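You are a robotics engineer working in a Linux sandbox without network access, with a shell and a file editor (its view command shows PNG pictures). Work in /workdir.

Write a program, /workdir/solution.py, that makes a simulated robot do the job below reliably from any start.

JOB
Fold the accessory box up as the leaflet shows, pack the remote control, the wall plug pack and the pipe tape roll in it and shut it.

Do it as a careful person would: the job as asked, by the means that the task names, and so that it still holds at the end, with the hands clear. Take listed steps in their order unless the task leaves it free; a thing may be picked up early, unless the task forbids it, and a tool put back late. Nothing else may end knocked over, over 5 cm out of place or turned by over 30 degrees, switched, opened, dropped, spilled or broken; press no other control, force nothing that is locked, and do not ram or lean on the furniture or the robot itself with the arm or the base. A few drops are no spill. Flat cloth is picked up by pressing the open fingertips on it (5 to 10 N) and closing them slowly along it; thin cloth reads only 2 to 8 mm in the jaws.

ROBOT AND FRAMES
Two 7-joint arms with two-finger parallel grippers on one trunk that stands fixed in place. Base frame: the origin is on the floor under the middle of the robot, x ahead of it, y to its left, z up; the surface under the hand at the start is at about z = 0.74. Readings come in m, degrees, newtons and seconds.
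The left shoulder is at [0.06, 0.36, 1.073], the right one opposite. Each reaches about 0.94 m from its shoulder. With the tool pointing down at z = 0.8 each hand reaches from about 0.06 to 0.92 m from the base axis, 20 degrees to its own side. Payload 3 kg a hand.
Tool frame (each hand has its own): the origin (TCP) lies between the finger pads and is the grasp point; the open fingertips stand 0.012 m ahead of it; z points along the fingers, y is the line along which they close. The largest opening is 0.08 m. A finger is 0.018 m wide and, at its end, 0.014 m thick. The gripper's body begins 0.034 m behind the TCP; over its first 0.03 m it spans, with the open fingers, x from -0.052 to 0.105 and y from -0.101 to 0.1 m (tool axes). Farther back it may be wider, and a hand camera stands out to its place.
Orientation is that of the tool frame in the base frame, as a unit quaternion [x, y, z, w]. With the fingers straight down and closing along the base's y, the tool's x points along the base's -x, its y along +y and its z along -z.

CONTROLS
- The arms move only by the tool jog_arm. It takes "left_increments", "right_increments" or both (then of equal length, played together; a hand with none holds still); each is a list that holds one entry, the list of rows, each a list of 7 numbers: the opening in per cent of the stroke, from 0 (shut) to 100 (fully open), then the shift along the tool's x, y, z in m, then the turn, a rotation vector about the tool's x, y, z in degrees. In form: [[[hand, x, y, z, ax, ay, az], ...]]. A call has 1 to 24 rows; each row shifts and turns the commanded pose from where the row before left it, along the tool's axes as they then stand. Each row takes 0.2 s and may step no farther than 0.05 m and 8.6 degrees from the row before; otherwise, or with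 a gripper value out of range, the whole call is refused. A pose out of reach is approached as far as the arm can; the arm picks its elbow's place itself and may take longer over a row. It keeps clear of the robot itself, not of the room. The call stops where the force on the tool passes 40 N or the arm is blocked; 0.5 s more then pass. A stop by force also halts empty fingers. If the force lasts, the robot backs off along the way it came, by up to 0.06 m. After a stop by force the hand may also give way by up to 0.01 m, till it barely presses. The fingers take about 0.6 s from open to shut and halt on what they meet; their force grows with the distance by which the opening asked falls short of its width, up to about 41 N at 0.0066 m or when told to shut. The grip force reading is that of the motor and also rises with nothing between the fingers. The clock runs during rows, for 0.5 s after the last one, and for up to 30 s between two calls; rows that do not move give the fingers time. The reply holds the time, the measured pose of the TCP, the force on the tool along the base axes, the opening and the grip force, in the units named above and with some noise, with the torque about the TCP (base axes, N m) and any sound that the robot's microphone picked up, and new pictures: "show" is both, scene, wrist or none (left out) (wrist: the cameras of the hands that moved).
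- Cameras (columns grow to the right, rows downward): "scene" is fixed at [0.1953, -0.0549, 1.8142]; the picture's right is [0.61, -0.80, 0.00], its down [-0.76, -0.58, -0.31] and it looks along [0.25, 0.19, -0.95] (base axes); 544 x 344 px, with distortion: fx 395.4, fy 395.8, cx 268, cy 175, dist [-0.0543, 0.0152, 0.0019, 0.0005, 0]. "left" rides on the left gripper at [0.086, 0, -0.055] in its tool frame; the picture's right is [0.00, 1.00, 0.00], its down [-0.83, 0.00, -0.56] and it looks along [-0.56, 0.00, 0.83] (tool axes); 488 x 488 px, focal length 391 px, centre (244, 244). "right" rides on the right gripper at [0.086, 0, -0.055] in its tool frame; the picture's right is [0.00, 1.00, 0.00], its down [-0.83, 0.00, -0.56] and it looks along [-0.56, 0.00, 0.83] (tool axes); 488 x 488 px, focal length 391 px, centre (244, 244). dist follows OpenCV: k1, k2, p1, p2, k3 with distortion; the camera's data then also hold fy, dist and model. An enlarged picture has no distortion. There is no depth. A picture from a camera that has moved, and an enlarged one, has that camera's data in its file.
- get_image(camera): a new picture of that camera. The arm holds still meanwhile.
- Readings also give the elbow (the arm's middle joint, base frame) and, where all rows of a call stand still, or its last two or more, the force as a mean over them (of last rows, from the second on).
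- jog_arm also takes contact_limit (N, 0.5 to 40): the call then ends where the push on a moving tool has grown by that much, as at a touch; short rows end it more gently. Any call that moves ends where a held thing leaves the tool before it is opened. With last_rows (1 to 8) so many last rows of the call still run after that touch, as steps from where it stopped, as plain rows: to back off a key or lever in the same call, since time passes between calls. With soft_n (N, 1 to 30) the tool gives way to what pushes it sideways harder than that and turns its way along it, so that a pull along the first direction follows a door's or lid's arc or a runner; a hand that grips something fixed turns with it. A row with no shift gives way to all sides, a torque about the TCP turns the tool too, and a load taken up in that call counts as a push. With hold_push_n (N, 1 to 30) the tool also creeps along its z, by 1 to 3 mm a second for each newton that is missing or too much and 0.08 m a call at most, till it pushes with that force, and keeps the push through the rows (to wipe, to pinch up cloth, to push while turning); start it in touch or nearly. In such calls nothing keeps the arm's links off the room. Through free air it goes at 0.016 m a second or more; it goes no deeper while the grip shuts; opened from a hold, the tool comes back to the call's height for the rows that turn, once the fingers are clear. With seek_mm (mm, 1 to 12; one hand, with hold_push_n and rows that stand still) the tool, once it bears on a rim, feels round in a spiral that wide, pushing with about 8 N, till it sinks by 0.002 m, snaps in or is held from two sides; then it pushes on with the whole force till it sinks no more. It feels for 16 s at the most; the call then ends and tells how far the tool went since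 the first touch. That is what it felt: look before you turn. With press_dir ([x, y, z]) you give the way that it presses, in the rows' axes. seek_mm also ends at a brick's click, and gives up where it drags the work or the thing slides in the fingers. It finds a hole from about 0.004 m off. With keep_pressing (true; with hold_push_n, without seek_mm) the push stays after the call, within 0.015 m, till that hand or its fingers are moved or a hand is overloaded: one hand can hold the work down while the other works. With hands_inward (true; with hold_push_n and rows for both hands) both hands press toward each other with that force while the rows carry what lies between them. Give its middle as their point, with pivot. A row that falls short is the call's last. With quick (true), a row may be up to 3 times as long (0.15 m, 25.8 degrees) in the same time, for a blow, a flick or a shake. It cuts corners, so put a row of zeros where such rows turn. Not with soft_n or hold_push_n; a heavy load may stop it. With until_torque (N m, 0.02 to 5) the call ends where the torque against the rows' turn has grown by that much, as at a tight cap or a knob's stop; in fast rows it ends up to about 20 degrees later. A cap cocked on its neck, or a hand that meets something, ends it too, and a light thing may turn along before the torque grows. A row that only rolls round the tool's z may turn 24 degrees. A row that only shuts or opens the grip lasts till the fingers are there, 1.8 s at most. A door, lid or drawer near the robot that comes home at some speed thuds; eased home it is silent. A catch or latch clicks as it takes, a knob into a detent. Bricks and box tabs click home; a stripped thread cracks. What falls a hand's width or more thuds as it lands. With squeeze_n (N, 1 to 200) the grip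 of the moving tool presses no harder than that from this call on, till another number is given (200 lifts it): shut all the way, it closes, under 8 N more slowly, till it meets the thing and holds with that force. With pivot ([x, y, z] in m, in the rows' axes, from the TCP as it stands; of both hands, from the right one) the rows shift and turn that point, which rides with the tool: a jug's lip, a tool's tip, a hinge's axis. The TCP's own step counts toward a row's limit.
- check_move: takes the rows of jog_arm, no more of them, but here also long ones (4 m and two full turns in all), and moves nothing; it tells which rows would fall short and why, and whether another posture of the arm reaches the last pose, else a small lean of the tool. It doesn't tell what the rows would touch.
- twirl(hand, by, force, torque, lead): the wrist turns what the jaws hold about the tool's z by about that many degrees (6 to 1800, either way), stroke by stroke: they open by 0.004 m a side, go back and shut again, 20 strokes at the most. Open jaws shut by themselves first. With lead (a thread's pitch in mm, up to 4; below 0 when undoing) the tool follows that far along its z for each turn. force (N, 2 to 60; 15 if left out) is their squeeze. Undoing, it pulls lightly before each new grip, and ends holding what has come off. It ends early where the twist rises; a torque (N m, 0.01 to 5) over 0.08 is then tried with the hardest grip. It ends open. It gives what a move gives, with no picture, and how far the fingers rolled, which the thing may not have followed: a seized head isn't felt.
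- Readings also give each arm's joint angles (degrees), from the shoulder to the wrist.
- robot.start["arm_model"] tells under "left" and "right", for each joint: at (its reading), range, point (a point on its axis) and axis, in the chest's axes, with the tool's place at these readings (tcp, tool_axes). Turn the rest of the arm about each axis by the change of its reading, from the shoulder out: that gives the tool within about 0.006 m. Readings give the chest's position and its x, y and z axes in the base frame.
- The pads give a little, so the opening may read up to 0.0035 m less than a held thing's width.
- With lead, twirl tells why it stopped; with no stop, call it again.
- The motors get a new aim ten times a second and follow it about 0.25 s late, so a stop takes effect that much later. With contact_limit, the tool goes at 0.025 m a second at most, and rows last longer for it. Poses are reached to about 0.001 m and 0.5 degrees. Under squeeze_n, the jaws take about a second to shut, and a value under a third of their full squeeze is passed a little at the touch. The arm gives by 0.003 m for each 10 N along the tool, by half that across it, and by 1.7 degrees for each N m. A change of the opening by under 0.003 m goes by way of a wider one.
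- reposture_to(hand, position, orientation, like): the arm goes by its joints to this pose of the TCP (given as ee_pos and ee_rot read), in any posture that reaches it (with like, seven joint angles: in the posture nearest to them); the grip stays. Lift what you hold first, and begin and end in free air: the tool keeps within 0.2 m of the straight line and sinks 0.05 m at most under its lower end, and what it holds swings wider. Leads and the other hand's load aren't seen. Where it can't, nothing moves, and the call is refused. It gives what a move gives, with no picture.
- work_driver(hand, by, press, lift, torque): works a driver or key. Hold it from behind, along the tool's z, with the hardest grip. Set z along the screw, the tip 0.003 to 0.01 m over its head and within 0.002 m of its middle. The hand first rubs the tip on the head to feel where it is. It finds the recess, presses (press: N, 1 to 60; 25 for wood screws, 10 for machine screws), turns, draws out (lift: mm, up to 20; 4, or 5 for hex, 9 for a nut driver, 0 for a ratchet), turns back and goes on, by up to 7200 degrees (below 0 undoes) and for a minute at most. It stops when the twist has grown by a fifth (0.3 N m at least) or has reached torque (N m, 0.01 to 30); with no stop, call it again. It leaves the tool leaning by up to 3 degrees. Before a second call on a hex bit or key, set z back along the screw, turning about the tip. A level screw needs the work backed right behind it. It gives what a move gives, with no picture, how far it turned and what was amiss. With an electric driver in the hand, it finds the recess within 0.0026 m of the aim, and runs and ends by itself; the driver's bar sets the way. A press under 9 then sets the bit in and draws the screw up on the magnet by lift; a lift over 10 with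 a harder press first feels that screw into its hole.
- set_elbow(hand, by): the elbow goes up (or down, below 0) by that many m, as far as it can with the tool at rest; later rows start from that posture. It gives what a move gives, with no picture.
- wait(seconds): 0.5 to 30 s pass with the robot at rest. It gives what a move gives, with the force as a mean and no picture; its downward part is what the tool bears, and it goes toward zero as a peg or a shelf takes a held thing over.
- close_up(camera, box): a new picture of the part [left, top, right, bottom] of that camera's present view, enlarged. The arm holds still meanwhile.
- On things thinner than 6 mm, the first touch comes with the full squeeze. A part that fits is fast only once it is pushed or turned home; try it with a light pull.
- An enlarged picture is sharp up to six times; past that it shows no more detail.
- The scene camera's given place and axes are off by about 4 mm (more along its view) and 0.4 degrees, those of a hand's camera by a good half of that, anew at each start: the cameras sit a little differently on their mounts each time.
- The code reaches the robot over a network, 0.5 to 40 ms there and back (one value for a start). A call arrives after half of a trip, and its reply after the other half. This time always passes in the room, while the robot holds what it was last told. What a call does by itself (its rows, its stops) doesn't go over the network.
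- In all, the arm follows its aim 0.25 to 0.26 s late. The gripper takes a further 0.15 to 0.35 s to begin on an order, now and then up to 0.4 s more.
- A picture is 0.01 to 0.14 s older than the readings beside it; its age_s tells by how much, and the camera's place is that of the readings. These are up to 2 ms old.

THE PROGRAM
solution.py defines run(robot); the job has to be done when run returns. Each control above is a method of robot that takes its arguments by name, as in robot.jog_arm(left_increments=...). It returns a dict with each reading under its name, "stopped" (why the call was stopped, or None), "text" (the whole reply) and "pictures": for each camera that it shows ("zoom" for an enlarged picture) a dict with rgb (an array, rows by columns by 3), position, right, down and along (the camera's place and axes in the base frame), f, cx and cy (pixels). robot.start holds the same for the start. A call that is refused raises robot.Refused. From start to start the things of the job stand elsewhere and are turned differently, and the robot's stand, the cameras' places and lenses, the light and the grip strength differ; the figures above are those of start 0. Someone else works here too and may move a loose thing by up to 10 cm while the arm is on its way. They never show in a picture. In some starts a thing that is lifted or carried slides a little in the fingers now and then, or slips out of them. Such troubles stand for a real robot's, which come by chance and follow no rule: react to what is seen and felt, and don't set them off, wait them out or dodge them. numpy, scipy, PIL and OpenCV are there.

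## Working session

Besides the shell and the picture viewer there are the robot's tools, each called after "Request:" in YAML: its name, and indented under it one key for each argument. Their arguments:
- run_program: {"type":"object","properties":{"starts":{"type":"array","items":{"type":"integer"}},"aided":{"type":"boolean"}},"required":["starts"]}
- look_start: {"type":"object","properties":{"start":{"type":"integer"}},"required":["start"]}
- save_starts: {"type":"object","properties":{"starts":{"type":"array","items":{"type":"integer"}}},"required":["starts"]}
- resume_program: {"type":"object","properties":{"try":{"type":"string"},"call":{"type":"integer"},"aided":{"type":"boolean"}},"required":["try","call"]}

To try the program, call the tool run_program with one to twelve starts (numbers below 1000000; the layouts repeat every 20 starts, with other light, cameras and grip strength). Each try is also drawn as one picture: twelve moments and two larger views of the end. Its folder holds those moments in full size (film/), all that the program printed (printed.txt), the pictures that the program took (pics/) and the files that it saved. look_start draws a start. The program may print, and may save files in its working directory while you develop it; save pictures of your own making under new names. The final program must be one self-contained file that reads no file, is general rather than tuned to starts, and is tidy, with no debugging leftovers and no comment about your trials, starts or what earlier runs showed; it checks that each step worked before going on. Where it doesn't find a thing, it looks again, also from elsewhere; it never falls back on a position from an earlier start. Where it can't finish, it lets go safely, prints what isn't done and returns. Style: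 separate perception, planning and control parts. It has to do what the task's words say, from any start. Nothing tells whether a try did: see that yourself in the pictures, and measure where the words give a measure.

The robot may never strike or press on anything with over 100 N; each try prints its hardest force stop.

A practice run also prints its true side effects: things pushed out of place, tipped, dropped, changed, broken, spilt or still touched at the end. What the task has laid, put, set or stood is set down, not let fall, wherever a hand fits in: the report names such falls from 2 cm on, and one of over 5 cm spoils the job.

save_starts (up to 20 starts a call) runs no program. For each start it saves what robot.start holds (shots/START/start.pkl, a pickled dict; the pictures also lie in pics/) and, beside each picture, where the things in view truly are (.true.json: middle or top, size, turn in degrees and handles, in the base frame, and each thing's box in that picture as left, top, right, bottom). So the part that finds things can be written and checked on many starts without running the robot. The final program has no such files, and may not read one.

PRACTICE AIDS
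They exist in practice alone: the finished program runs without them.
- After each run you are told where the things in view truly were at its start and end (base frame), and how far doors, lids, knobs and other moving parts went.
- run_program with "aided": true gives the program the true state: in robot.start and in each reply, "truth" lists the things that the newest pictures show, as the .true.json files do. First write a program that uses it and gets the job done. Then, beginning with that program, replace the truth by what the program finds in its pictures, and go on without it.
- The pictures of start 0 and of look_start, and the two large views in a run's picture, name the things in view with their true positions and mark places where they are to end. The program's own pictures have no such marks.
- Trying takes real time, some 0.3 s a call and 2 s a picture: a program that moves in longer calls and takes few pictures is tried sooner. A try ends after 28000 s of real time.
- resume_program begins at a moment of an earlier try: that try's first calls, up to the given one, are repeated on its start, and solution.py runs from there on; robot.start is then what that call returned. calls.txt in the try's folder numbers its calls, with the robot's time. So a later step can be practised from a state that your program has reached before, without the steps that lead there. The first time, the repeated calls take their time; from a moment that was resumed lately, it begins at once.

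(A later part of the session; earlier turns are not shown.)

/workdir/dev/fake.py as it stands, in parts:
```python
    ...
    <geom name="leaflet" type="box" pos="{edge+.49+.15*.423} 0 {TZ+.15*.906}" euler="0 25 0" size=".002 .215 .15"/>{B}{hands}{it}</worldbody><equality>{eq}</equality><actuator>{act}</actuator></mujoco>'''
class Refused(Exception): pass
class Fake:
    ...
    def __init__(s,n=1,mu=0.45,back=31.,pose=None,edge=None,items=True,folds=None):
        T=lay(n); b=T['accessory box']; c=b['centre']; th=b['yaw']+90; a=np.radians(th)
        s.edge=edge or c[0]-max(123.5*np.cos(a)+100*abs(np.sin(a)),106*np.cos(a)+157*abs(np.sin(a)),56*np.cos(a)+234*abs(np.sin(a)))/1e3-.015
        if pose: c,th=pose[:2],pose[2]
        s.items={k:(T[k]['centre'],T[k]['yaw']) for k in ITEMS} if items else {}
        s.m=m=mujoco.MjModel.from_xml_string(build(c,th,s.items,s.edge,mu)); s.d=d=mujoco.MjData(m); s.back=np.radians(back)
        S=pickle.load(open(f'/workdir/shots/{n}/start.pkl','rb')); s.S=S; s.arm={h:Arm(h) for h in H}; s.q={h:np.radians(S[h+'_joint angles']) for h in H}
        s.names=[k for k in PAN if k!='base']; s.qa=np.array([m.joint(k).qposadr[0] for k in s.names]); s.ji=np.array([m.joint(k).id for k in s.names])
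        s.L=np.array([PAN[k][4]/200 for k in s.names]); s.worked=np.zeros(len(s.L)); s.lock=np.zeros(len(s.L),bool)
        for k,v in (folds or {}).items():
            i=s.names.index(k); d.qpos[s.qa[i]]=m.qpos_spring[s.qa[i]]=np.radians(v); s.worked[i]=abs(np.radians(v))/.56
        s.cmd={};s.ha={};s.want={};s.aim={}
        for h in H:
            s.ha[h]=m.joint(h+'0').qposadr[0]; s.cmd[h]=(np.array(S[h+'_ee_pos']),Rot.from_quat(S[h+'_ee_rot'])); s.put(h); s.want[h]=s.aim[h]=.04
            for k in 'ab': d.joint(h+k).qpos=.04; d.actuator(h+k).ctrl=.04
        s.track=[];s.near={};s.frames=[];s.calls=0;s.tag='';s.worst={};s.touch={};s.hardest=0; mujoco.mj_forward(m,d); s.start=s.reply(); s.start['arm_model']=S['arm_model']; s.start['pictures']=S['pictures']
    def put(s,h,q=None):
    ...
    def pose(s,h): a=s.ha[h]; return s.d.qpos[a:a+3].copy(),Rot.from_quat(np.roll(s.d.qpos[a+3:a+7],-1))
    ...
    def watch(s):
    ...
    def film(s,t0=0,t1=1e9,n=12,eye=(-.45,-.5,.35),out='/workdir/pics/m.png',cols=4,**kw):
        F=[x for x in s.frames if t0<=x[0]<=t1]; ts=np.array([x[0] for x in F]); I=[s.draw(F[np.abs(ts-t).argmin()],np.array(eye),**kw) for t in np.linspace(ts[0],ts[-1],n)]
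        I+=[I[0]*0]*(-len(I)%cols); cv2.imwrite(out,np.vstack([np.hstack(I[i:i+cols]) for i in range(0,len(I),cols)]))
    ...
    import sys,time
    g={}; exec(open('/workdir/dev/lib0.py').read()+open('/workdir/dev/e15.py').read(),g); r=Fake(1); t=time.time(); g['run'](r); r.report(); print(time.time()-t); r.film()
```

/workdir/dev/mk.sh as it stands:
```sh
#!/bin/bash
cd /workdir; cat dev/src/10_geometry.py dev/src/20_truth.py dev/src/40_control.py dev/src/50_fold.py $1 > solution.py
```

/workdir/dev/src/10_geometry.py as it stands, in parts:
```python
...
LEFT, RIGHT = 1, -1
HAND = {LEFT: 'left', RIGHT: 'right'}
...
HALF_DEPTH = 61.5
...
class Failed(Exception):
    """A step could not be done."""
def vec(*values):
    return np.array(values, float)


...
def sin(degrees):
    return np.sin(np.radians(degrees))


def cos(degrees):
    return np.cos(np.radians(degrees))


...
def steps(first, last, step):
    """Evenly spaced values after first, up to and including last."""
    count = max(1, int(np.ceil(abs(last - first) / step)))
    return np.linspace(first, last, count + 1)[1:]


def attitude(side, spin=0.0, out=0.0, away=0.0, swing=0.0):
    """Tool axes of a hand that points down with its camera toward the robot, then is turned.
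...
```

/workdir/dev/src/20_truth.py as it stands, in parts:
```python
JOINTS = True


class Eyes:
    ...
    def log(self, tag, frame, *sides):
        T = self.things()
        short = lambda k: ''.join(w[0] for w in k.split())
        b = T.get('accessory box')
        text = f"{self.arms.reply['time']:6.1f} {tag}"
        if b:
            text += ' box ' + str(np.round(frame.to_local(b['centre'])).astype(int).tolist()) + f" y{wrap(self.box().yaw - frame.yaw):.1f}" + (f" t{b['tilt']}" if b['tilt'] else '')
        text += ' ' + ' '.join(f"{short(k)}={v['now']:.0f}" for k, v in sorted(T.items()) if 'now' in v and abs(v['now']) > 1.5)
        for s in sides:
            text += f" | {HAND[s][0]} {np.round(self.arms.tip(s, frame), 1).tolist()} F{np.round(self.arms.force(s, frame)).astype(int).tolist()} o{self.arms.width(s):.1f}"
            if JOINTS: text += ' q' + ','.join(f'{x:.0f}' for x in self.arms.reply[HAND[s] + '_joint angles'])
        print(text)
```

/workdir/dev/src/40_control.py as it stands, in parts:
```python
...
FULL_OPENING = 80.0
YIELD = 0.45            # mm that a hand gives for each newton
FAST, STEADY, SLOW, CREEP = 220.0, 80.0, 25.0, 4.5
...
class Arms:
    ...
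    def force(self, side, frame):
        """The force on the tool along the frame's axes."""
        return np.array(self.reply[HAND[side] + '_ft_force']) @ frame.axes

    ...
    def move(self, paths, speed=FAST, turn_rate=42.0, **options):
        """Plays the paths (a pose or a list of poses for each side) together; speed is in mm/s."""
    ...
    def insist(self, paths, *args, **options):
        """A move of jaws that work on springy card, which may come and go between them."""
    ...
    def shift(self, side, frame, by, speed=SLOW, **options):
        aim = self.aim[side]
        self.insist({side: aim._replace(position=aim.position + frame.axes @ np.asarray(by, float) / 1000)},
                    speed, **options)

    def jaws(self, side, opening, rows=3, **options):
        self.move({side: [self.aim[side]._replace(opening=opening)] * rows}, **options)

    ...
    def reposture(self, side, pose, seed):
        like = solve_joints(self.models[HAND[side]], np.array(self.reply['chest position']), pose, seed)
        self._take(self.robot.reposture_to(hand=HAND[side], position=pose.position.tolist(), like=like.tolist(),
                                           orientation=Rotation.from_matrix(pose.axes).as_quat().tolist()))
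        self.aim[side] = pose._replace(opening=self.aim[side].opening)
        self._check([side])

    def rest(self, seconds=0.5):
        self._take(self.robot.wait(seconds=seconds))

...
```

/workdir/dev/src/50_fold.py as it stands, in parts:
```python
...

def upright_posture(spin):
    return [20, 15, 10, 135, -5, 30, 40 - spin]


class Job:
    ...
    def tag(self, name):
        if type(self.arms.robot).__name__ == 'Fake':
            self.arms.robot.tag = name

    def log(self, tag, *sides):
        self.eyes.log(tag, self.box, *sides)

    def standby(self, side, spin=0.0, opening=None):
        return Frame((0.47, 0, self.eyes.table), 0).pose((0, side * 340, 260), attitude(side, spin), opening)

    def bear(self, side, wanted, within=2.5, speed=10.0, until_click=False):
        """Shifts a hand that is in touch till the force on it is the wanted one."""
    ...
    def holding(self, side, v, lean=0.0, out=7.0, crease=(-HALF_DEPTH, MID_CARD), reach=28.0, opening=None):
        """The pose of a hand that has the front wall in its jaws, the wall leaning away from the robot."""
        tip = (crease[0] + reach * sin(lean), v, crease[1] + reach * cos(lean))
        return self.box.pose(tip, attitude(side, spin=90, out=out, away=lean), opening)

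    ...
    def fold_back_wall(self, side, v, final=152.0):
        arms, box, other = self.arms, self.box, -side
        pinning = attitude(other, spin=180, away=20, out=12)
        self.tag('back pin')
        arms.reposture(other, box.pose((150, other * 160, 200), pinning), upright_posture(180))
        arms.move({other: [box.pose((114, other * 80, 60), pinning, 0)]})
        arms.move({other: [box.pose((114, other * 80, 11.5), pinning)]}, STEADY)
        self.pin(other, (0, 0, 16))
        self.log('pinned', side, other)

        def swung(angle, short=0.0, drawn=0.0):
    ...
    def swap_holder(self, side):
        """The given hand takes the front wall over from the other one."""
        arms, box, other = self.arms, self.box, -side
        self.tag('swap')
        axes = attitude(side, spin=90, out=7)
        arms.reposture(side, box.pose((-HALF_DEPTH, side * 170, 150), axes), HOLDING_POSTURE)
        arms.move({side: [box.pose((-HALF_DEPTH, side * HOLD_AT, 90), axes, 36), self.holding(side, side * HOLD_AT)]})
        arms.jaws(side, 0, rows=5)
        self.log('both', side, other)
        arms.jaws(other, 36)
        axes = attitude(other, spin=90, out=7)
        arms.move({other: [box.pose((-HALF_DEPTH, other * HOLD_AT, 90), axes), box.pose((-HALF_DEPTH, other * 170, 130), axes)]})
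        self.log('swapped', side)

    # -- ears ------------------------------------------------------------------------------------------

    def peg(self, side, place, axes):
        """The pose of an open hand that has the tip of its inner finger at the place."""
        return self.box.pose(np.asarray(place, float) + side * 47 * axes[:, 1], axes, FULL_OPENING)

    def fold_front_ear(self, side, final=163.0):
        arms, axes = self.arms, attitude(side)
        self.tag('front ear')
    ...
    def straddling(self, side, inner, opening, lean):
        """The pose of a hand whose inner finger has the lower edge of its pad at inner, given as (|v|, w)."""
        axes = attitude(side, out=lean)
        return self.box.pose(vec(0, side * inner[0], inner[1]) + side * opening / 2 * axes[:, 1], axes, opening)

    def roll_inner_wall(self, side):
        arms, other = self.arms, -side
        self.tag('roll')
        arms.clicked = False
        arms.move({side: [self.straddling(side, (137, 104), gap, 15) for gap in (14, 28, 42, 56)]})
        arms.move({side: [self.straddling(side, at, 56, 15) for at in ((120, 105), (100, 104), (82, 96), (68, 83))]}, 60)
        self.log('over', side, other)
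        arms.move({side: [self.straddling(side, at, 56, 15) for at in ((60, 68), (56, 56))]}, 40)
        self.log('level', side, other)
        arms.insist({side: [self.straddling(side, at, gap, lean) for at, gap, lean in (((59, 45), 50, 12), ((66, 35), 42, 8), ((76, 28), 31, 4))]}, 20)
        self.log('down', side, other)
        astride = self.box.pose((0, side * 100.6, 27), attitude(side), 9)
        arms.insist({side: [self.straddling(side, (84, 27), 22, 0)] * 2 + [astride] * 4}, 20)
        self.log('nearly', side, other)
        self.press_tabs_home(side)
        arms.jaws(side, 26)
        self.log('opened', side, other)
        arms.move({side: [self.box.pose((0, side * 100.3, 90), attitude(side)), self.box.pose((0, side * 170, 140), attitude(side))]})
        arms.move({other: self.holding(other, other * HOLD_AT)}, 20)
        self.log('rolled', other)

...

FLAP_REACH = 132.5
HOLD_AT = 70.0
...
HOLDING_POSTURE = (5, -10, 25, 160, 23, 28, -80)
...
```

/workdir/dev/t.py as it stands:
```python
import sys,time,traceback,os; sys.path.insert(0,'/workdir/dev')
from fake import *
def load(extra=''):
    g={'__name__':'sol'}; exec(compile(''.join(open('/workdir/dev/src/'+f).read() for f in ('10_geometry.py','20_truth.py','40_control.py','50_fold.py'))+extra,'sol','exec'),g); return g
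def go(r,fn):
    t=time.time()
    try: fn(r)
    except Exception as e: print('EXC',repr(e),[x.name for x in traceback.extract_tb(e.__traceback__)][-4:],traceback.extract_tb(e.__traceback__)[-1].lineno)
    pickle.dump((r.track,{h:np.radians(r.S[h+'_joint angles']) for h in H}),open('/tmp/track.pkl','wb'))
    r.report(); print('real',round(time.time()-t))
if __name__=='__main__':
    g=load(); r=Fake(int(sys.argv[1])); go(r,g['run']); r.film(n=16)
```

```bash
cd /workdir; cat runs/036_start1/printed.txt | cut -c1-260 | head -20; ls runs/036_start1/film
```

```text
 255.5 both box [0, -2, 3] y-0.6 t1 bw=84 fw=88 lfe=92 rbe=90 rfe=90 riw=100 row=90 rwt=80 | r [-62.5, -71.1, 28.0] F[2, 0, 0] o2.4 q19,22,18,149,-7,6,-48 | l [-61.1, 69.8, 29.4] F[-2, 0, 1] o2.8 q18,22,18,149,-8,7,-48
 258.6 swapped box [-1, -2, 3] y0.0 t2 bw=84 fw=88 lfe=92 rbe=90 rfe=90 riw=100 row=90 rwt=80 | r [-62.8, -71.1, 28.1] F[1, 0, 0] o2.4 q18,21,18,149,-7,6,-48
 263.6 under box [17, -2, 43] y0.0 t43 bw=84 fw=86 lfe=92 rbe=90 rfe=90 riw=100 row=90 rwt=80 | l [-46.8, 232.1, 27.2] F[-1, 0, 0] o0.1 q-15,18,31,153,77,18,-151 | r [-13.5, -71.4, 103.3] F[-1, 2, 2] o2.7 q-4,31,33,116,9,68,-64
 267.3 down box [3, -3, 2] y-1.7 bw=84 fw=88 lfe=92 liw=5 low=11 rbe=90 rfe=90 riw=100 row=90 rwt=80 | l [-46.5, 231.9, 27.0] F[-1, 0, -1] o0.1 q-15,18,31,153,77,18,-151 | r [-61.8, -70.3, 25.6] F[0, -1, 3] o2.8 q18,22,18,149,-9,6,-46
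 270.8 60 box [2, -2, 2] y-1.1 bw=84 fw=89 lfe=92 liw=7 low=53 rbe=90 rfe=90 riw=100 row=90 rwt=79 | l [-40.2, 168.0, 93.5] F[0, 1, 1] o0.1 q-9,6,35,154,70,23,-130 | r [-61.7, -70.8, 25.4] F[1, 0, 3] o2.7 q19,22,17,149,-9,6,-46
 275.0 raised box [1, -2, 2] y-0.6 bw=84 fw=89 lfe=92 liw=6 low=74 rbe=90 rfe=90 riw=100 row=90 rwt=79 | l [-0.2, 137.3, 99.8] F[1, 1, 0] o0.1 q8,9,20,148,33,19,-3 | r [-61.8, -70.6, 25.4] F[0, -1, 4] o2.7 q18,22,17,149,-9,6,-47
 278.5 over box [1, -2, 2] y-0.6 bw=84 fw=89 lfe=92 liw=11 low=90 rbe=90 rfe=90 riw=100 row=90 rwt=79 | l [-0.3, 94.8, 76.6] F[-1, 2, 1] o55.7 q12,16,21,145,30,14,3 | r [-61.3, -70.7, 25.4] F[0, -1, 2] o2.7 q18,22,18,149,-9,6,-47
 280.0 level box [1, -2, 1] y-0.6 bw=84 fw=89 lfe=92 liw=15 low=90 rbe=90 rfe=90 riw=100 row=90 rwt=79 | l [0.1, 82.9, 49.8] F[0, 1, 3] o56.3 q14,21,21,142,30,10,3 | r [-61.5, -70.6, 25.3] F[0, -2, 4] o2.7 q18,22,18,149,-9,6,-47
 282.2 down box [1, -1, 1] y0.0 bw=85 fw=89 lfe=92 liw=56 low=90 rbe=90 rfe=90 riw=100 row=90 rwt=79 | l [-0.5, 90.3, 28.1] F[1, -1, 2] o31.1 q35,23,0,140,13,14,22 | r [-61.5, -70.1, 25.2] F[0, 2, 4] o2.7 q18,22,18,149,-9,6,-47
 284.6 nearly box [1, 0, 1] y0.0 bw=85 fw=89 lfe=90 liw=107 low=90 rbe=90 rfe=90 riw=100 row=90 rwt=79 | l [0.4, 99.4, 30.1] F[-1, -2, 5] o11.2 q39,23,-5,140,8,17,27 | r [-61.0, -69.0, 25.4] F[2, 3, 4] o2.7 q18,22,18,148,-9,6,-47
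 291.5 press 20 box [1, 0, 1] y0.0 bw=85 fw=89 lfe=90 liw=108 low=90 rbe=90 rfe=90 riw=100 row=90 rwt=79 | l [1.3, 99.1, 21.9] F[2, 0, 21] o10.6 q40,24,-5,140,8,15,27
 295.3 wiggled False box [1, 0, 1] y0.0 bw=85 fw=89 lfe=90 liw=108 low=90 rbe=90 rfe=90 riw=100 row=90 rwt=79 | l [0.3, 99.1, 21.7] F[2, 0, 19] o10.4 q40,24,-5,140,8,15,27
 299.3 press 26 box [1, 0, 1] y0.0 bw=85 fw=89 lfe=90 liw=108 low=90 rbe=90 rfe=90 riw=100 row=90 rwt=79 | l [0.2, 99.1, 21.7] F[0, 0, 24] o10.4 q40,24,-5,140,8,15,27
 303.1 wiggled False box [1, -1, 1] y0.0 bw=85 fw=89 lfe=90 liw=109 low=90 rbe=90 rfe=90 riw=100 row=90 rwt=79 | l [0.3, 99.0, 21.7] F[-2, 1, 22] o10.3 q40,24,-5,140,8,15,27
 304.3 press 30 box [1, -1, 1] y0.0 bw=85 fw=89 lfe=90 liw=109 low=90 rbe=90 rfe=90 riw=100 row=90 rwt=79 | l [0.3, 99.0, 21.6] F[-2, 1, 29] o10.3 q40,24,-5,140,8,15,27
 308.1 wiggled False box [1, -1, 1] y0.0 bw=85 fw=89 lfe=90 liw=109 low=90 rbe=90 rfe=90 riw=100 row=90 rwt=79 | l [0.4, 98.9, 21.6] F[-5, 1, 32] o10.3 q40,24,-5,140,8,15,27
 310.9 press 33 box [1, -1, 1] y0.0 bw=85 fw=89 lfe=90 liw=109 low=90 rbe=90 rfe=90 riw=100 row=90 rwt=79 | l [0.4, 98.9, 21.6] F[-1, 1, 33] o10.3 q40,24,-5,140,8,15,27
 314.8 wiggled False box [1, -1, 1] y0.0 bw=85 fw=89 lfe=90 liw=109 low=90 rbe=90 rfe=90 riw=100 row=90 rwt=79 | l [0.3, 98.9, 21.6] F[0, 1, 30] o10.7 q40,24,-5,140,8,15,27
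 315.7 press 33 box [1, -1, 1] y0.0 bw=85 fw=89 lfe=90 liw=109 low=90 rbe=90 rfe=90 riw=100 row=90 rwt=79 | l [0.3, 98.9, 21.6] F[1, -1, 32] o10.6 q40,24,-5,140,8,15,27
 319.5 wiggled False box [1, -1, 1] y0.0 bw=85 fw=89 lfe=90 liw=109 low=90 rbe=90 rfe=90 riw=100 row=90 rwt=79 | l [0.4, 98.9, 21.6] F[-1, 0, 33] o10.6 q40,24,-5,140,8,15,27
00_230s.png
01_244s.png
02_244s.png
03_248s.png
04_263s.png
05_263s.png
06_278s.png
07_278s.png
08_294s.png
09_310s.png
10_310s.png
11_321s.png
```

View /workdir/runs/036_start1/film.png

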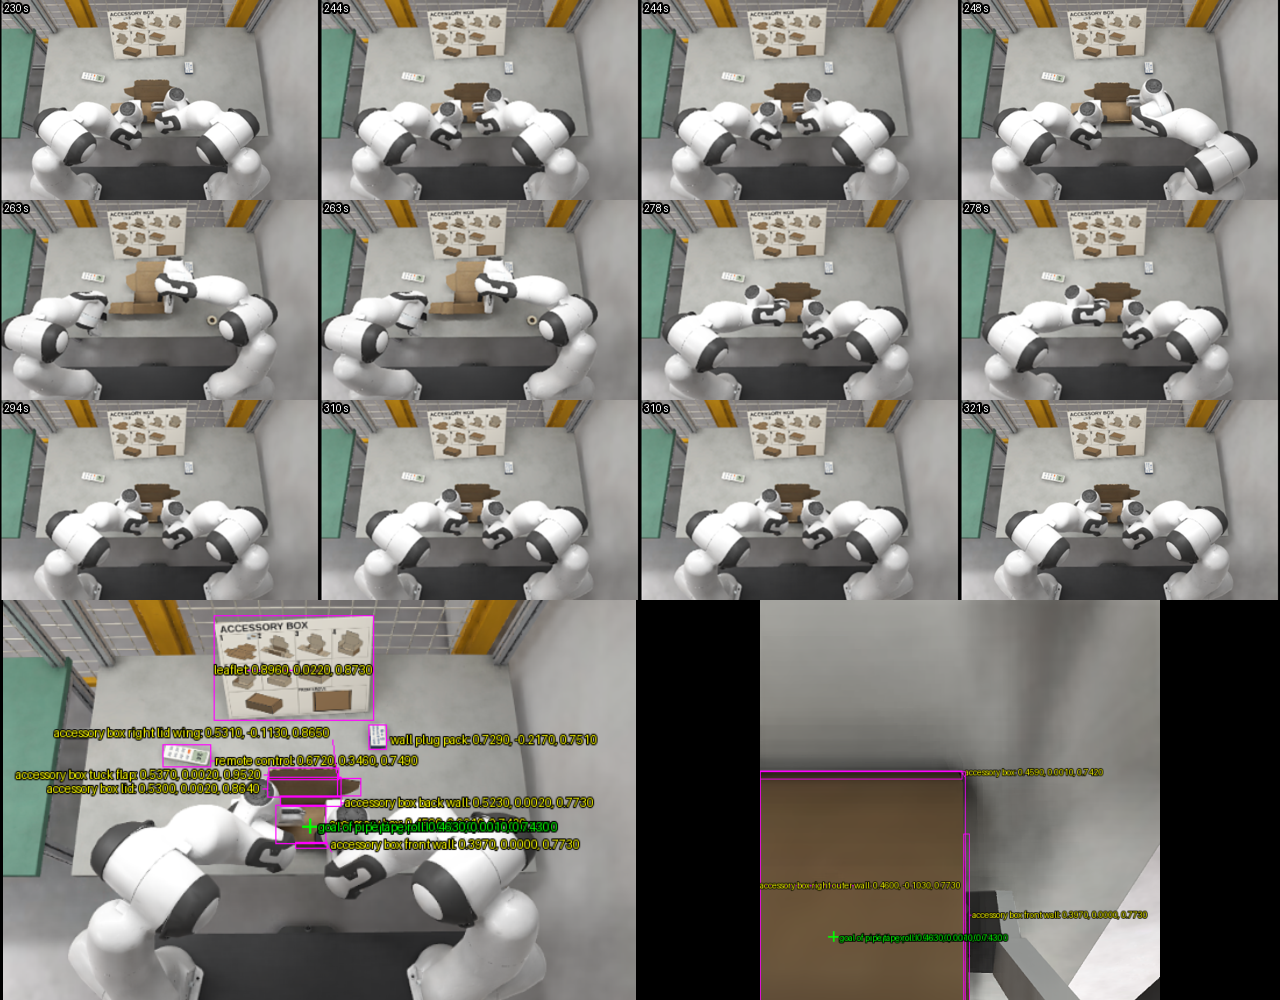

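```bash
cd /workdir; for r in 032 033 034 035; do echo == $r; cat runs/${r}_start1/printed.txt | sed -e 's/ q[-0-9,]*//g' | cut -c1-200 | tail -22; done; grep -n "" runs/036_start1/calls.txt | sed -n '110,135p' | cut -c1-160
```

```text
== 032
STOP the right hand fell short by 9 mm and 0 degrees
 243.5 left box [0, -2, 2] y0.0 bw=80 fw=90 lbe=89 rfe=90 riw=70 row=52 rwt=33 | r [-2.1, -168.7, 130.9] F[0, 0, 0] o29.5 | l [-61.6, 69.4, 26.4] F[0, -2, 4] o2.8
time: 243.5
left_ee_pos: [0.3984, 0.0708, 0.7783]
left_ee_rot: [0.705, 0.707, -0.041, 0.04]
left_ft_force: [-0.4, -2.0, 4.2]
left_moment: [0.13, -0.07, -0.02]
left_gripper_width: 0.0028
left_grip_force: 31.0
left_joint angles: [18.8, 21.9, 17.5, 148.3, -8.1, 7.1, -46.9]
left_elbow: [0.2324, 0.2748, 1.3356]
right_ee_pos: [0.4579, -0.1687, 0.8829]
right_ee_rot: [0.004, 1.0, 0.0, -0.001]
right_ft_force: [0.0, 0.0, -0.3]
right_moment: [0.0, 0.06, 0.0]
right_gripper_width: 0.0295
right_grip_force: 0.1
right_joint angles: [37.9, 2.4, -12.1, 148.6, 1.2, 29.2, 25.2]
right_elbow: [0.1439, -0.3157, 1.3833]
right joints allow a turn about the tool's z of: [90.0, -230.0]
chest position: [-0.0001, 0.0, 1.0731]
chest axes: [[1.0, -0.0001, 0.0001], [0.0001, 1.0, 0.0], [-0.0001, 0.0, 1.0]]
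== 033
 230.5 start box [1, 0, 2] y0.6 bw=80 fw=89 lbe=89 lfe=92 rbe=90 rfe=93 riw=95 row=89 rwt=55 | r [0.2, -89.7, 31.0] F[0, -1, 0] o30.5 | l [-62.1, 71.4, 26.6] F[0, 1, 2] o2.8
 232.4 gap 18 box [1, 0, 2] y0.0 bw=80 fw=89 lbe=89 lfe=92 rbe=89 rfe=91 riw=111 row=89 rwt=52 | r [0.2, -95.5, 30.2] F[0, -1, 0] o19.8 | l [-62.0, 71.2, 26.8] F[0, 1, 1] o2.8
 234.3 palm 22 box [1, 1, 2] y0.6 bw=81 fw=89 lbe=89 lfe=92 rbe=90 rfe=91 riw=111 row=90 rwt=54 | r [1.4, -95.1, 28.7] F[-2, -2, 5] o19.0 | l [-62.0, 71.5, 26.5] F[0, 2, -1] o2.8
 235.4 palm 19 box [1, 1, 1] y0.6 bw=81 fw=89 lbe=89 lfe=92 rbe=90 rfe=91 riw=112 row=90 rwt=55 | r [1.2, -94.6, 25.5] F[0, -4, 6] o19.0 | l [-61.9, 71.5, 26.5] F[1, 2, 0] o2.8
 236.6 palm 16 box [1, 1, 2] y0.6 bw=82 fw=89 lbe=89 lfe=92 rbe=90 rfe=91 riw=111 row=90 rwt=56 | r [1.3, -94.7, 23.3] F[-1, -3, 7] o18.8 | l [-62.0, 71.5, 26.5] F[1, 2, 0] o2.8
STOP stopped in row 4 (right hand): the held thing left the tool; the commanded pose is now the measured one
 237.7 gap 14 box [1, 0, 2] y0.6 bw=82 fw=88 lbe=89 lfe=92 rbe=89 rfe=90 riw=109 row=89 rwt=54 | r [1.6, -96.7, 23.8] F[0, 0, 2] o28.2 | l [-61.6, 71.5, 27.1] F[0, -2, 1] o2.8
 240.5 gap 10 box [1, 1, 2] y0.6 bw=83 fw=89 lbe=89 lfe=92 rbe=90 rfe=90 riw=113 row=90 rwt=66 | r [1.5, -98.6, 22.2] F[0, 1, 17] o10.0 | l [-62.0, 72.1, 26.8] F[-1, 0, 0] o2.8
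 242.0 squeezed box [1, 1, 2] y0.6 bw=83 fw=89 lbe=89 lfe=92 rbe=90 rfe=90 riw=113 row=90 rwt=67 | r [1.5, -99.1, 22.1] F[0, -2, 17] o8.9 | l [-61.8, 72.1, 26.8] F[1, 0, -1] o2.8
 244.8 opened box [1, 1, 2] y0.6 bw=83 fw=89 lbe=89 lfe=92 rbe=89 rfe=90 riw=105 row=89 rwt=61 | r [1.0, -99.0, 22.9] F[0, 1, 2] o30.0 | l [-61.8, 71.8, 26.6] F[0, -1, 0] o2.8
 246.2 left box [1, 1, 2] y0.6 bw=81 fw=89 lbe=89 rfe=90 riw=68 row=51 rwt=36 | r [-0.9, -171.4, 137.9] F[0, -1, 1] o29.8 | l [-61.9, 72.1, 26.9] F[0, 0, 1] o2.8
== 034
 230.5 start box [1, 0, 2] y0.6 bw=80 fw=89 lfe=92 rfe=93 riw=95 row=89 rwt=55 | r [0.2, -89.7, 31.0] F[0, -1, 0] o30.5 | l [-62.1, 71.4, 26.6] F[0, 1, 2] o2.8
 232.9 gap 12 box [0, -1, 1] y0.0 bw=81 fw=89 lfe=92 rfe=90 riw=115 row=90 rwt=56 | r [-0.3, -98.5, 29.0] F[-1, 2, 5] o14.6 | l [-61.8, 70.5, 26.5] F[1, -2, 0] o2.6
STOP stopped in row 6 (right hand): the held thing left the tool; the commanded pose is now the measured one
 234.8 palm 21 box [1, -1, 2] y0.0 bw=82 fw=88 lfe=92 rfe=90 riw=121 row=90 rwt=54 | r [0.4, -99.4, 24.8] F[0, 3, 0] o12.2 | l [-61.4, 70.4, 27.2] F[0, -2, 1] o2.6
 236.9 palm 17 box [1, 0, 2] y0.0 bw=82 fw=89 lfe=92 rfe=90 riw=116 row=90 rwt=60 | r [0.8, -99.2, 22.6] F[-2, 3, 13] o11.9 | l [-61.8, 70.8, 26.8] F[1, -2, 0] o2.7
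 238.1 palm 14 box [1, 0, 2] y0.0 bw=83 fw=89 lfe=92 rfe=90 riw=111 row=90 rwt=65 | r [0.8, -99.1, 22.2] F[-4, 2, 18] o12.3 | l [-61.8, 70.8, 26.8] F[1, -2, 0] o2.7
 239.2 palm 11 box [1, 0, 2] y0.0 bw=83 fw=88 lfe=92 rfe=90 riw=106 row=90 rwt=70 | r [1.2, -98.8, 21.7] F[-6, 1, 26] o12.7 | l [-61.8, 70.8, 26.9] F[2, -3, 0] o2.7
 240.1 palm 9 box [1, 0, 2] y0.0 bw=83 fw=88 lfe=92 rfe=90 riw=106 row=90 rwt=70 | r [1.3, -98.8, 21.6] F[-7, -1, 32] o12.8 | l [-61.9, 70.8, 26.9] F[2, -4, -1] o2.7
 241.7 squeezed box [1, 0, 2] y0.0 bw=83 fw=88 lfe=92 rfe=90 riw=106 row=90 rwt=70 | r [1.4, -99.2, 21.6] F[-7, -1, 33] o11.7 | l [-61.8, 70.8, 27.0] F[1, -2, 1] o2.7
STOP the right hand fell short by 13 mm and 1 degrees
 243.8 opened box [1, 0, 2] y0.0 bw=83 fw=89 lfe=92 rfe=90 riw=100 row=90 rwt=67 | r [1.5, -99.2, 22.2] F[-1, -1, 3] o30.2 | l [-61.9, 71.4, 26.5] F[0, 1, 0] o2.7
STOP the right hand fell short by 15 mm and 0 degrees
 246.0 left box [1, 0, 2] y0.0 bw=80 fw=89 lfe=92 rfe=89 riw=68 row=52 rwt=40 | r [-1.9, -171.8, 125.6] F[-1, 0, 0] o30.1 | l [-61.9, 71.5, 26.8] F[0, 0, 1] o2.7
== 035
 230.5 start box [1, 0, 2] y0.6 bw=80 fw=89 lfe=92 rfe=93 riw=95 row=89 rwt=55 | r [0.2, -89.7, 31.0] F[0, -1, 0] o30.5 | l [-62.1, 71.4, 26.6] F[0, 1, 2] o2.8
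 233.2 gap 8 box [1, 0, 1] y0.0 bw=81 fw=89 lfe=92 rfe=90 riw=116 row=90 rwt=57 | r [0.1, -99.0, 28.7] F[-1, 0, 5] o12.7 | l [-61.9, 71.0, 26.5] F[1, -2, -1] o2.8
18.7
 235.0 palm 21 box [0, 0, 2] y0.0 bw=82 fw=89 lfe=92 rfe=90 riw=120 row=90 rwt=59 | r [0.8, -100.2, 25.4] F[-1, -1, 9] o9.2
8.6
 236.3 palm 17 box [0, 0, 1] y0.0 bw=82 fw=89 lfe=92 rfe=90 riw=119 row=90 rwt=60 | r [0.7, -99.8, 22.9] F[-2, -6, 16] o9.3
6.3
 237.5 palm 14 box [1, 0, 2] y0.0 bw=83 fw=89 lfe=92 rfe=90 riw=116 row=90 rwt=63 | r [1.1, -99.6, 22.5] F[-4, -7, 22] o9.2
6.8
 238.6 palm 11 box [1, 0, 2] y0.6 bw=83 fw=89 lfe=92 rfe=90 riw=113 row=90 rwt=66 | r [1.1, -99.7, 22.1] F[-8, -6, 28] o9.5
7.6
 239.6 palm 9 box [1, 0, 2] y0.6 bw=83 fw=89 lfe=92 rfe=90 riw=109 row=90 rwt=70 | r [1.2, -99.5, 21.7] F[-6, -6, 32] o9.8
8.2
 240.7 wiggle -3 box [1, 0, 2] y0.6 bw=83 fw=89 lfe=92 rfe=90 riw=106 row=90 rwt=74 | r [1.3, -99.5, 21.4] F[1, -5, 30] o10.1
SOUND None ['heard: click, click']
 242.5 wiggle 3 box [2, 1, 2] y0.6 bw=84 fw=89 lfe=92 rfe=90 riw=100 row=90 rwt=81 | r [3.1, -99.1, 20.6] F[-10, -5, 30] o9.5
 244.2 eased box [0, 1, 2] y0.6 bw=84 fw=89 lfe=92 rfe=90 riw=99 row=90 rwt=81 | r [1.3, -99.7, 20.7] F[2, -1, 4] o9.6 | l [-62.5, 71.6, 26.6] F[-1, 2, 0] o2.8
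 246.2 opened box [1, 0, 2] y0.0 bw=84 fw=89 lfe=92 rfe=90 riw=99 row=90 rwt=80 | r [1.2, -99.9, 21.1] F[0, 0, 2] o30.5 | l [-61.9, 71.0, 26.8] F[1, 0, 0] o2.8
 247.6 left box [1, 0, 2] y0.0 bw=84 fw=89 lfe=92 rfe=90 riw=99 row=90 rwt=80 | r [-0.3, -170.4, 139.5] F[0, 0, 0] o30.5 | l [-61.9, 71.3, 27.0] F[0, 0, 0] o2.8
110:110 240.7 s jog_arm
111:111 242.4 s jog_arm
112:112 244.2 s jog_arm
113:113 246.6 s jog_arm
114:114 248.0 s jog_arm
115:115 248.8 s jog_arm
116:116 252.0 s reposture_to
117:117 253.5 s jog_arm
118:118 255.5 s jog_arm
119:119 257.0 s jog_arm
120:120 258.6 s jog_arm
121:121 260.5 s reposture_to
122:122 262.7 s jog_arm
123:123 263.6 s jog_arm
124:124 266.1 s jog_arm
125:125 267.3 s jog_arm
126:126 270.8 s jog_arm
127:127 275.0 s jog_arm
128:128 276.3 s jog_arm
129:129 278.5 s jog_arm
130:130 280.0 s jog_arm
131:131 282.2 s jog_arm
132:132 284.6 s jog_arm
133:133 287.0 s jog_arm
134:134 287.9 s jog_arm
135:135 288.9 s jog_arm
```

```bash
cd /workdir/dev
python - <<'E'
s=open('src/50_fold.py').read()
a=s.index("        astride = self.box.pose((0, side * 100.6, 27)")
b=s.index("FLAP_REACH = 132.5")
s=s[:a]+'''        arms.insist({side: [self.straddling(side, (84, 27), 22, 0)] * 2}, 20)
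        self.log('nearly', side, other)
        self.press_tabs_home(side)
        arms.jaws(side, 26)
        self.log('opened', side, other)
        arms.move({side: [self.box.pose((0, side * 100.3, 90), attitude(side)), self.box.pose((0, side * 170, 140), attitude(side))]})
        arms.move({other: self.holding(other, other * HOLD_AT)}, 20)
        self.log('rolled', other)

    def press_tabs_home(self, side):
        """The jaws bring the tabs over their slots, then the palm presses the wall's top down till they click."""
        arms, box = self.arms, self.box
        for _ in range(3):
            astride = box.pose((0, side * 100.3, 26), attitude(side))
            arms.insist({side: [astride._replace(opening=gap) for gap in (12, 3, 3, 3, 3)]}, 20)
            self.log(f'squeezed {arms.clicked}', side)
            arms.jaws(side, 8)
            arms.shift(side, box, (0, 0, -9), 6)
            for push in (22, 28, 32):
                if arms.clicked:
                    break
                self.bear(side, (0, 0, push), within=4, speed=6, until_click=True)
                if not arms.clicked:
                    aim = arms.aim[side]
                    arms.insist({side: [aim._replace(position=aim.position + box.axes[:, 0] * along / 1000)
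                                        for along in (-2.5, 2.5, 0)]}, 6)
                self.log(f'pressed {push} {arms.clicked}', side)
            arms.shift(side, box, arms.force(side, box) * YIELD + (0, 0, 1), 20)
            if arms.clicked:
                return
        raise Failed(f'the tabs of the {HAND[side]} wall did not click')

    # -- lid -------------------------------------------------------------------------------------------

    def on_tuck(self, side, lid=LID_UP, tuck=LID_UP, opening=None, reach=24.0):
        """The pose of a hand that has the tuck flap in its jaws; lid and tuck are their slopes."""
        tip = LID_CREASE + LID * heading(lid) + reach * heading(tuck) + (0, side * TUCK_AT, 0)
        return self.box.pose(tip, attitude(side, spin=90, out=15, away=90 - tuck), opening)

    def grip_tuck(self, side):
        arms = self.arms
        self.tag('grip tuck')
        above = self.on_tuck(side, reach=85)
        arms.reposture(side, above._replace(position=above.position + self.box.axes[:, 1] * side * 0.1), HOLDING_POSTURE)
        arms.move({side: [above._replace(opening=50), self.on_tuck(side)]})
        arms.jaws(side, 0, rows=5)
        self.log('on tuck', side, -side)

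    def leave_tuck(self, side, lid=LID_UP, tuck=LID_UP):
        arms = self.arms
        arms.jaws(side, 40)
        above = self.on_tuck(side, lid, tuck, reach=85)
        arms.move({side: [above, above._replace(position=above.position + self.box.axes[:, 1] * side * 0.15)]})

    def leave_front_wall(self, side):
        arms, axes = self.arms, attitude(side, spin=90, out=7)
        arms.jaws(side, 36)
        arms.move({side: [self.box.pose((-HALF_DEPTH, side * HOLD_AT, 90), axes),
                          self.box.pose((-HALF_DEPTH, side * 170, 130), axes)]})

    def take_front_wall(self, side):
        arms, box, axes = self.arms, self.box, attitude(side, spin=90, out=7)
        arms.reposture(side, box.pose((-HALF_DEPTH, side * 170, 150), axes), HOLDING_POSTURE)
        arms.move({side: [box.pose((-HALF_DEPTH, side * HOLD_AT, 90), axes, 36), self.holding(side, side * HOLD_AT)]})
        arms.jaws(side, 0, rows=5)

    def fold_wing(self, side, final=168.0):
        arms = self.arms
        self.tag('wing')
        along, inward = heading(LID_UP), heading(LID_UP + 90)

        def pushing(angle, up=0.0):
            spin = np.interp(angle, (-25, 0, 90), (95, 85, 0))
            axes = attitude(side, out=10, swing=spin, away=0)
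            off = np.interp(angle, (0, 90, 130, 165), (14, 14, 14, 11))
            place = (LID_CREASE + (75 + up) * along + (41 * sin(angle) - off * cos(angle)) * inward
                     + (0, side * (WING_CREASE + 41 * cos(angle) + off * sin(angle)), 0))
            return self.peg(side, place, axes)
        start = pushing(-25)
        arms.move({side: [self.box.pose((0, side * 260, 200), attitude(side, spin=90), FULL_OPENING),
                          start._replace(position=start.position + self.box.axes[:, 1] * side * 0.08), start]})
        for a, b in ((-25, 30), (30, 60), (60, 90), (90, 130), (130, final)):
            arms.move({side: [pushing(x) for x in steps(a, b, 8)]}, 50)
            self.log(f'wing {b}', side, -side)
        arms.rest(3.5)
        arms.move({side: [pushing(a) for a in steps(final, 75, 15)]
                   + [self.peg(side, (0, side * 190, 160), attitude(side))]}, STEADY)
        self.log('left it', -side)

    def open_lid_wide(self, side, final=-8.0):
        """Bends the lid back by its tuck flap, which folds the flap too, while the other hand holds the box."""
        arms = self.arms
        self.tag('lid back')

        def slope(lid):
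            return np.interp(lid, (final, LID_UP), (final + 100, LID_UP))
        for a, b in ((LID_UP, 55), (55, 25), (25, final)):
            arms.move({side: [self.on_tuck(side, x, slope(x)) for x in steps(a, b, 6)]}, 60)
            self.log(f'lid {b}', side, -side)
        arms.rest(3.5)
        arms.move({side: [self.on_tuck(side, x, slope(final)) for x in steps(final, LID_WIDE, 8)]}, STEADY)
        self.log('eased', side, -side)
        self.leave_tuck(side, LID_WIDE, slope(final))
        self.log('left it', -side)


'''+s[b:]
s=s.replace('''def upright_posture(spin):''','''LID_CREASE = vec(66.9, 0, 63.3)
LID, TUCK, WING_CREASE = 120.5, 56.5, 92.5
LID_UP, LID_WIDE = 85.0, 35.0
TUCK_AT = 45.0


def heading(slope):
    """The unit vector that rises from the u axis by the slope."""
    return vec(cos(slope), 0, sin(slope))


def upright_posture(spin):''')
a=s.index("        arms, box, other = self.arms, self.box, -side\n        self.tag('swap')")
b=s.index("    # -- ears")
s=s[:a]+'''        self.tag('swap')
        self.take_front_wall(side)
        self.log('both', side, -side)
        self.leave_front_wall(-side)
        self.log('swapped', side)

'''+s[b:]
open('src/50_fold.py','w').write(s)
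s=open('src/40_control.py').read()
s=s.replace("        self.move({side: [self.aim[side]._replace(opening=opening)] * rows}, **options)","        self.insist({side: [self.aim[side]._replace(opening=opening)] * rows}, **options)")
open('src/40_control.py','w').write(s)
s=open('fake.py').read()
s=s.replace("""            i=s.names.index(k); d.qpos[s.qa[i]]=m.qpos_spring[s.qa[i]]=np.radians(v); s.worked[i]=abs(np.radians(v))/.56""",
"""            v,rest=v if isinstance(v,tuple) else (v,v)
            i=s.names.index(k); d.qpos[s.qa[i]]=np.radians(v); m.qpos_spring[s.qa[i]]=np.radians(rest); s.worked[i]=abs(np.radians(rest))/.56""")
s=s.replace("class Refused(Exception): pass","""TRAY={'front wall':(90,60),'back wall':(85,74),**{a+b:90 for a in('left','right') for b in(' front ear',' back ear',' outer wall',' wall top',' inner wall')}}
class Refused(Exception): pass""")
s=s.replace("s.hardest=0; mujoco.mj_forward(m,d);","s.hardest=0; mujoco.mj_forward(m,d); s.watch(); s.sound=None;")
open('fake.py','w').write(s)
s=open('src/20_truth.py').read()
s=s.replace("if 'now' in v and abs(v['now']) > 1.5)","if 'now' in v and abs(v['now']) > 1.5 and short(k) not in QUIET)").replace("JOINTS = True","JOINTS = True\nQUIET = ()")
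open('src/20_truth.py','w').write(s)
E
cat > /tmp/l.py <<'E'
import sys; sys.path.insert(0,'/workdir/dev')
from t import *
g=load('''
QUIET=('lbe','lfe','liw','low','lwt','rbe','rfe','riw','row','rwt')
def part(robot):
    job=Job(robot); job.box=job.eyes.box(); side=RIGHT
    job.arms.reposture(-side, job.standby(-side), upright_posture(0))
    job.take_front_wall(side)
    job.grip_tuck(-side)
    job.leave_front_wall(side)
    job.fold_wing(side)
    job.grip_tuck(side)
    job.leave_tuck(-side)
    job.fold_wing(-side)
    job.take_front_wall(-side)
    job.open_lid_wide(side)
    job.leave_front_wall(-side)
''')
r=Fake(1,items=False,mu=.55,pose=(.46,0,0),edge=.25,folds=TRAY); go(r,g['part']); r.film(t0=float(sys.argv[1]),t1=float(sys.argv[2]),n=12,eye=(-.55,-.35,.35))
E
python /tmp/l.py 10 70
```

```text
  12.0 on tuck box [0, -1, 2] y0.1 t1 bw=84 fw=90 | l [79.5, 44.8, 206.7] F[-6, 2, -1] o0.1 q6,12,24,123,16,44,-71 | r [-61.5, -69.8, 29.9] F[0, -2, 2] o2.3 q17,22,19,149,-9,7,-46
  19.6 wing 30 box [-15, 0, 13] y-6.1 t1 bw=83 fw=83 rlw=6 tf=4 | r [105.1, -160.5, 130.9] F[6, 0, 2] o79.9 q-10,21,30,124,-3,44,-35 | l [78.0, 45.1, 206.7] F[-11, -2, -4] o0.0 q6,12,24,123,16,44,-71
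  20.9 wing 60 box [-20, -1, 8] y-8.0 t1 bw=82 fw=83 rlw=42 tf=4 | r [68.8, -167.3, 132.7] F[0, 0, 0] o79.6 q-10,13,30,135,6,35,-14 | l [77.6, 46.7, 206.6] F[-6, 2, -2] o-0.2 q6,12,24,123,16,44,-71
  22.2 wing 90 box [-15, 10, 12] y-0.6 t5 bw=83 fw=83 rlw=94 tf=5 | r [32.6, -154.2, 133.4] F[2, -4, 0] o79.7 q-6,7,29,144,13,26,12 | l [79.3, 46.8, 208.1] F[-4, 4, -1] o-0.4 q6,12,24,123,16,44,-71
  23.7 wing 130 box [-2, 11, 9] y-0.4 t4 bw=83 fw=83 rlw=132 | r [32.4, -123.8, 133.4] F[-1, -3, 0] o79.9 q-3,9,30,142,10,26,17 | l [80.2, 45.7, 207.5] F[-2, 3, 1] o-0.4 q6,12,24,123,16,44,-71
  25.2 wing 168.0 box [14, -1, 6] y0.7 t4 bw=84 fw=83 rlw=160 tf=-4 | r [53.1, -101.2, 131.6] F[-1, -2, 0] o80.0 q-1,14,28,136,6,27,22 | l [80.7, 45.2, 207.2] F[-1, 2, 0] o-0.4 q6,12,24,123,16,44,-71
  32.0 left it box [5, -22, 14] y0.8 t6 bw=83 fw=83 rlw=94 tf=-2 | l [79.5, 45.0, 207.0] F[5, 0, 0] o-0.4 q6,12,24,123,16,44,-71
  37.4 on tuck box [5, 0, 7] y-0.2 t3 bw=83 fw=83 rlw=94 | r [79.5, -45.1, 207.2] F[0, 0, 0] o2.3 q6,12,24,123,16,44,-71 | l [79.5, 45.1, 207.2] F[0, 0, 0] o2.3 q6,12,24,123,16,44,-71
  45.3 wing 30 box [-7, -3, 8] y6.0 t3 bw=83 fw=83 llw=10 rlw=94 tf=3 | l [104.8, 160.5, 130.8] F[0, 0, 0] o79.8 q2,19,18,124,3,44,-40 | r [78.4, -45.1, 206.7] F[2, 0, 0] o-0.3 q6,12,24,123,16,44,-71
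  46.6 wing 60 box [-23, -2, 8] y9.3 t3 bw=83 fw=83 llw=28 rlw=94 tf=5 | l [68.9, 167.2, 132.9] F[2, 4, -2] o79.7 q3,12,17,135,11,36,-18 | r [77.4, -46.5, 206.4] F[6, -4, 3] o0.9 q6,12,24,123,16,44,-71
  47.9 wing 90 box [-7, -4, 5] y0.5 t2 bw=83 fw=83 llw=94 rlw=94 tf=2 | l [32.4, 154.3, 133.4] F[0, 0, 0] o79.7 q8,6,17,144,16,27,10 | r [79.6, -46.8, 207.9] F[0, -4, 4] o0.4 q6,12,24,123,16,44,-71
  49.4 wing 130 box [-1, -7, 7] y-0.2 t3 bw=83 fw=83 llw=131 l=2 rlw=94 | l [32.4, 123.8, 133.3] F[0, 0, 0] o79.9 q10,8,18,142,14,27,14 | r [80.4, -45.7, 207.4] F[2, 3, 0] o-0.0 q6,12,24,123,16,44,-71
  50.9 wing 168.0 box [13, 4, 6] y-0.7 t4 bw=83 fw=83 llw=161 l=2 rlw=94 tf=-4 | l [53.0, 101.3, 131.6] F[-1, 3, 1] o80.1 q11,12,17,136,11,28,18 | r [80.8, -45.3, 207.1] F[-1, -2, -1] o-0.1 q6,12,24,123,16,44,-71
  57.7 left it box [3, 19, 12] y-1.3 t5 bw=83 fw=83 llw=94 rlw=94 | r [79.5, -45.0, 207.1] F[-1, 0, -1] o-0.0 q6,12,24,123,16,44,-71
EXC Stopped('the right hand fell short by 5 mm and 1 degrees') ['part', 'open_lid_wide', 'move', '_check'] 275
               gap 0.279 bulge bulge lim 14 r4 low 0.115 rl7 side 0.48  right body/right wall top 6@5; right body/right inner wall 7@5; right body/right front ear 9@5; right body/right outer wall 9@5
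grip tuck      gap 0.005 bulge bulge lim 14 r4 low 0.115 rl7 side 0.48  left body/tuck flap 0@32; right body/tuck flap 0@35; right body/right inner wall 4@12; right body/right wall top 5@12
wing           gap 0.06 hand hand lim 14 l4 low 0.114 ll7 side 0.48  right body/tuck flap -1@20; left body/left lid wing -1@61; right body/right lid wing 0@17; left body/tuck flap 0@18
lid back       gap 0.106 l6b hand lim 25 l4 low 0.114 ll7 side 0.48  left body/front wall 0@63; right body/tuck flap 1@65; left camera/left outer wall 6@63; left camera/left wall top 8@63
TOUCH 17.1 ('wing', 'right body', 'right lid wing')
TOUCH 20.2 ('wing', 'right body', 'tuck flap')
TOUCH 23.0 ('wing', 'left body', 'tuck flap')
TOUCH 35.4 ('grip tuck', 'right body', 'tuck flap')
TOUCH 50.9 ('wing', 'left block', 'lid')
TOUCH 50.9 ('wing', 'left body', 'left lid wing')
TOUCH 61.6 ('wing', 'front wall', 'left body')
TOUCH 63.3 ('lid back', 'front wall', 'left body')
calls 35 time 66 hardest 35
real 55
```

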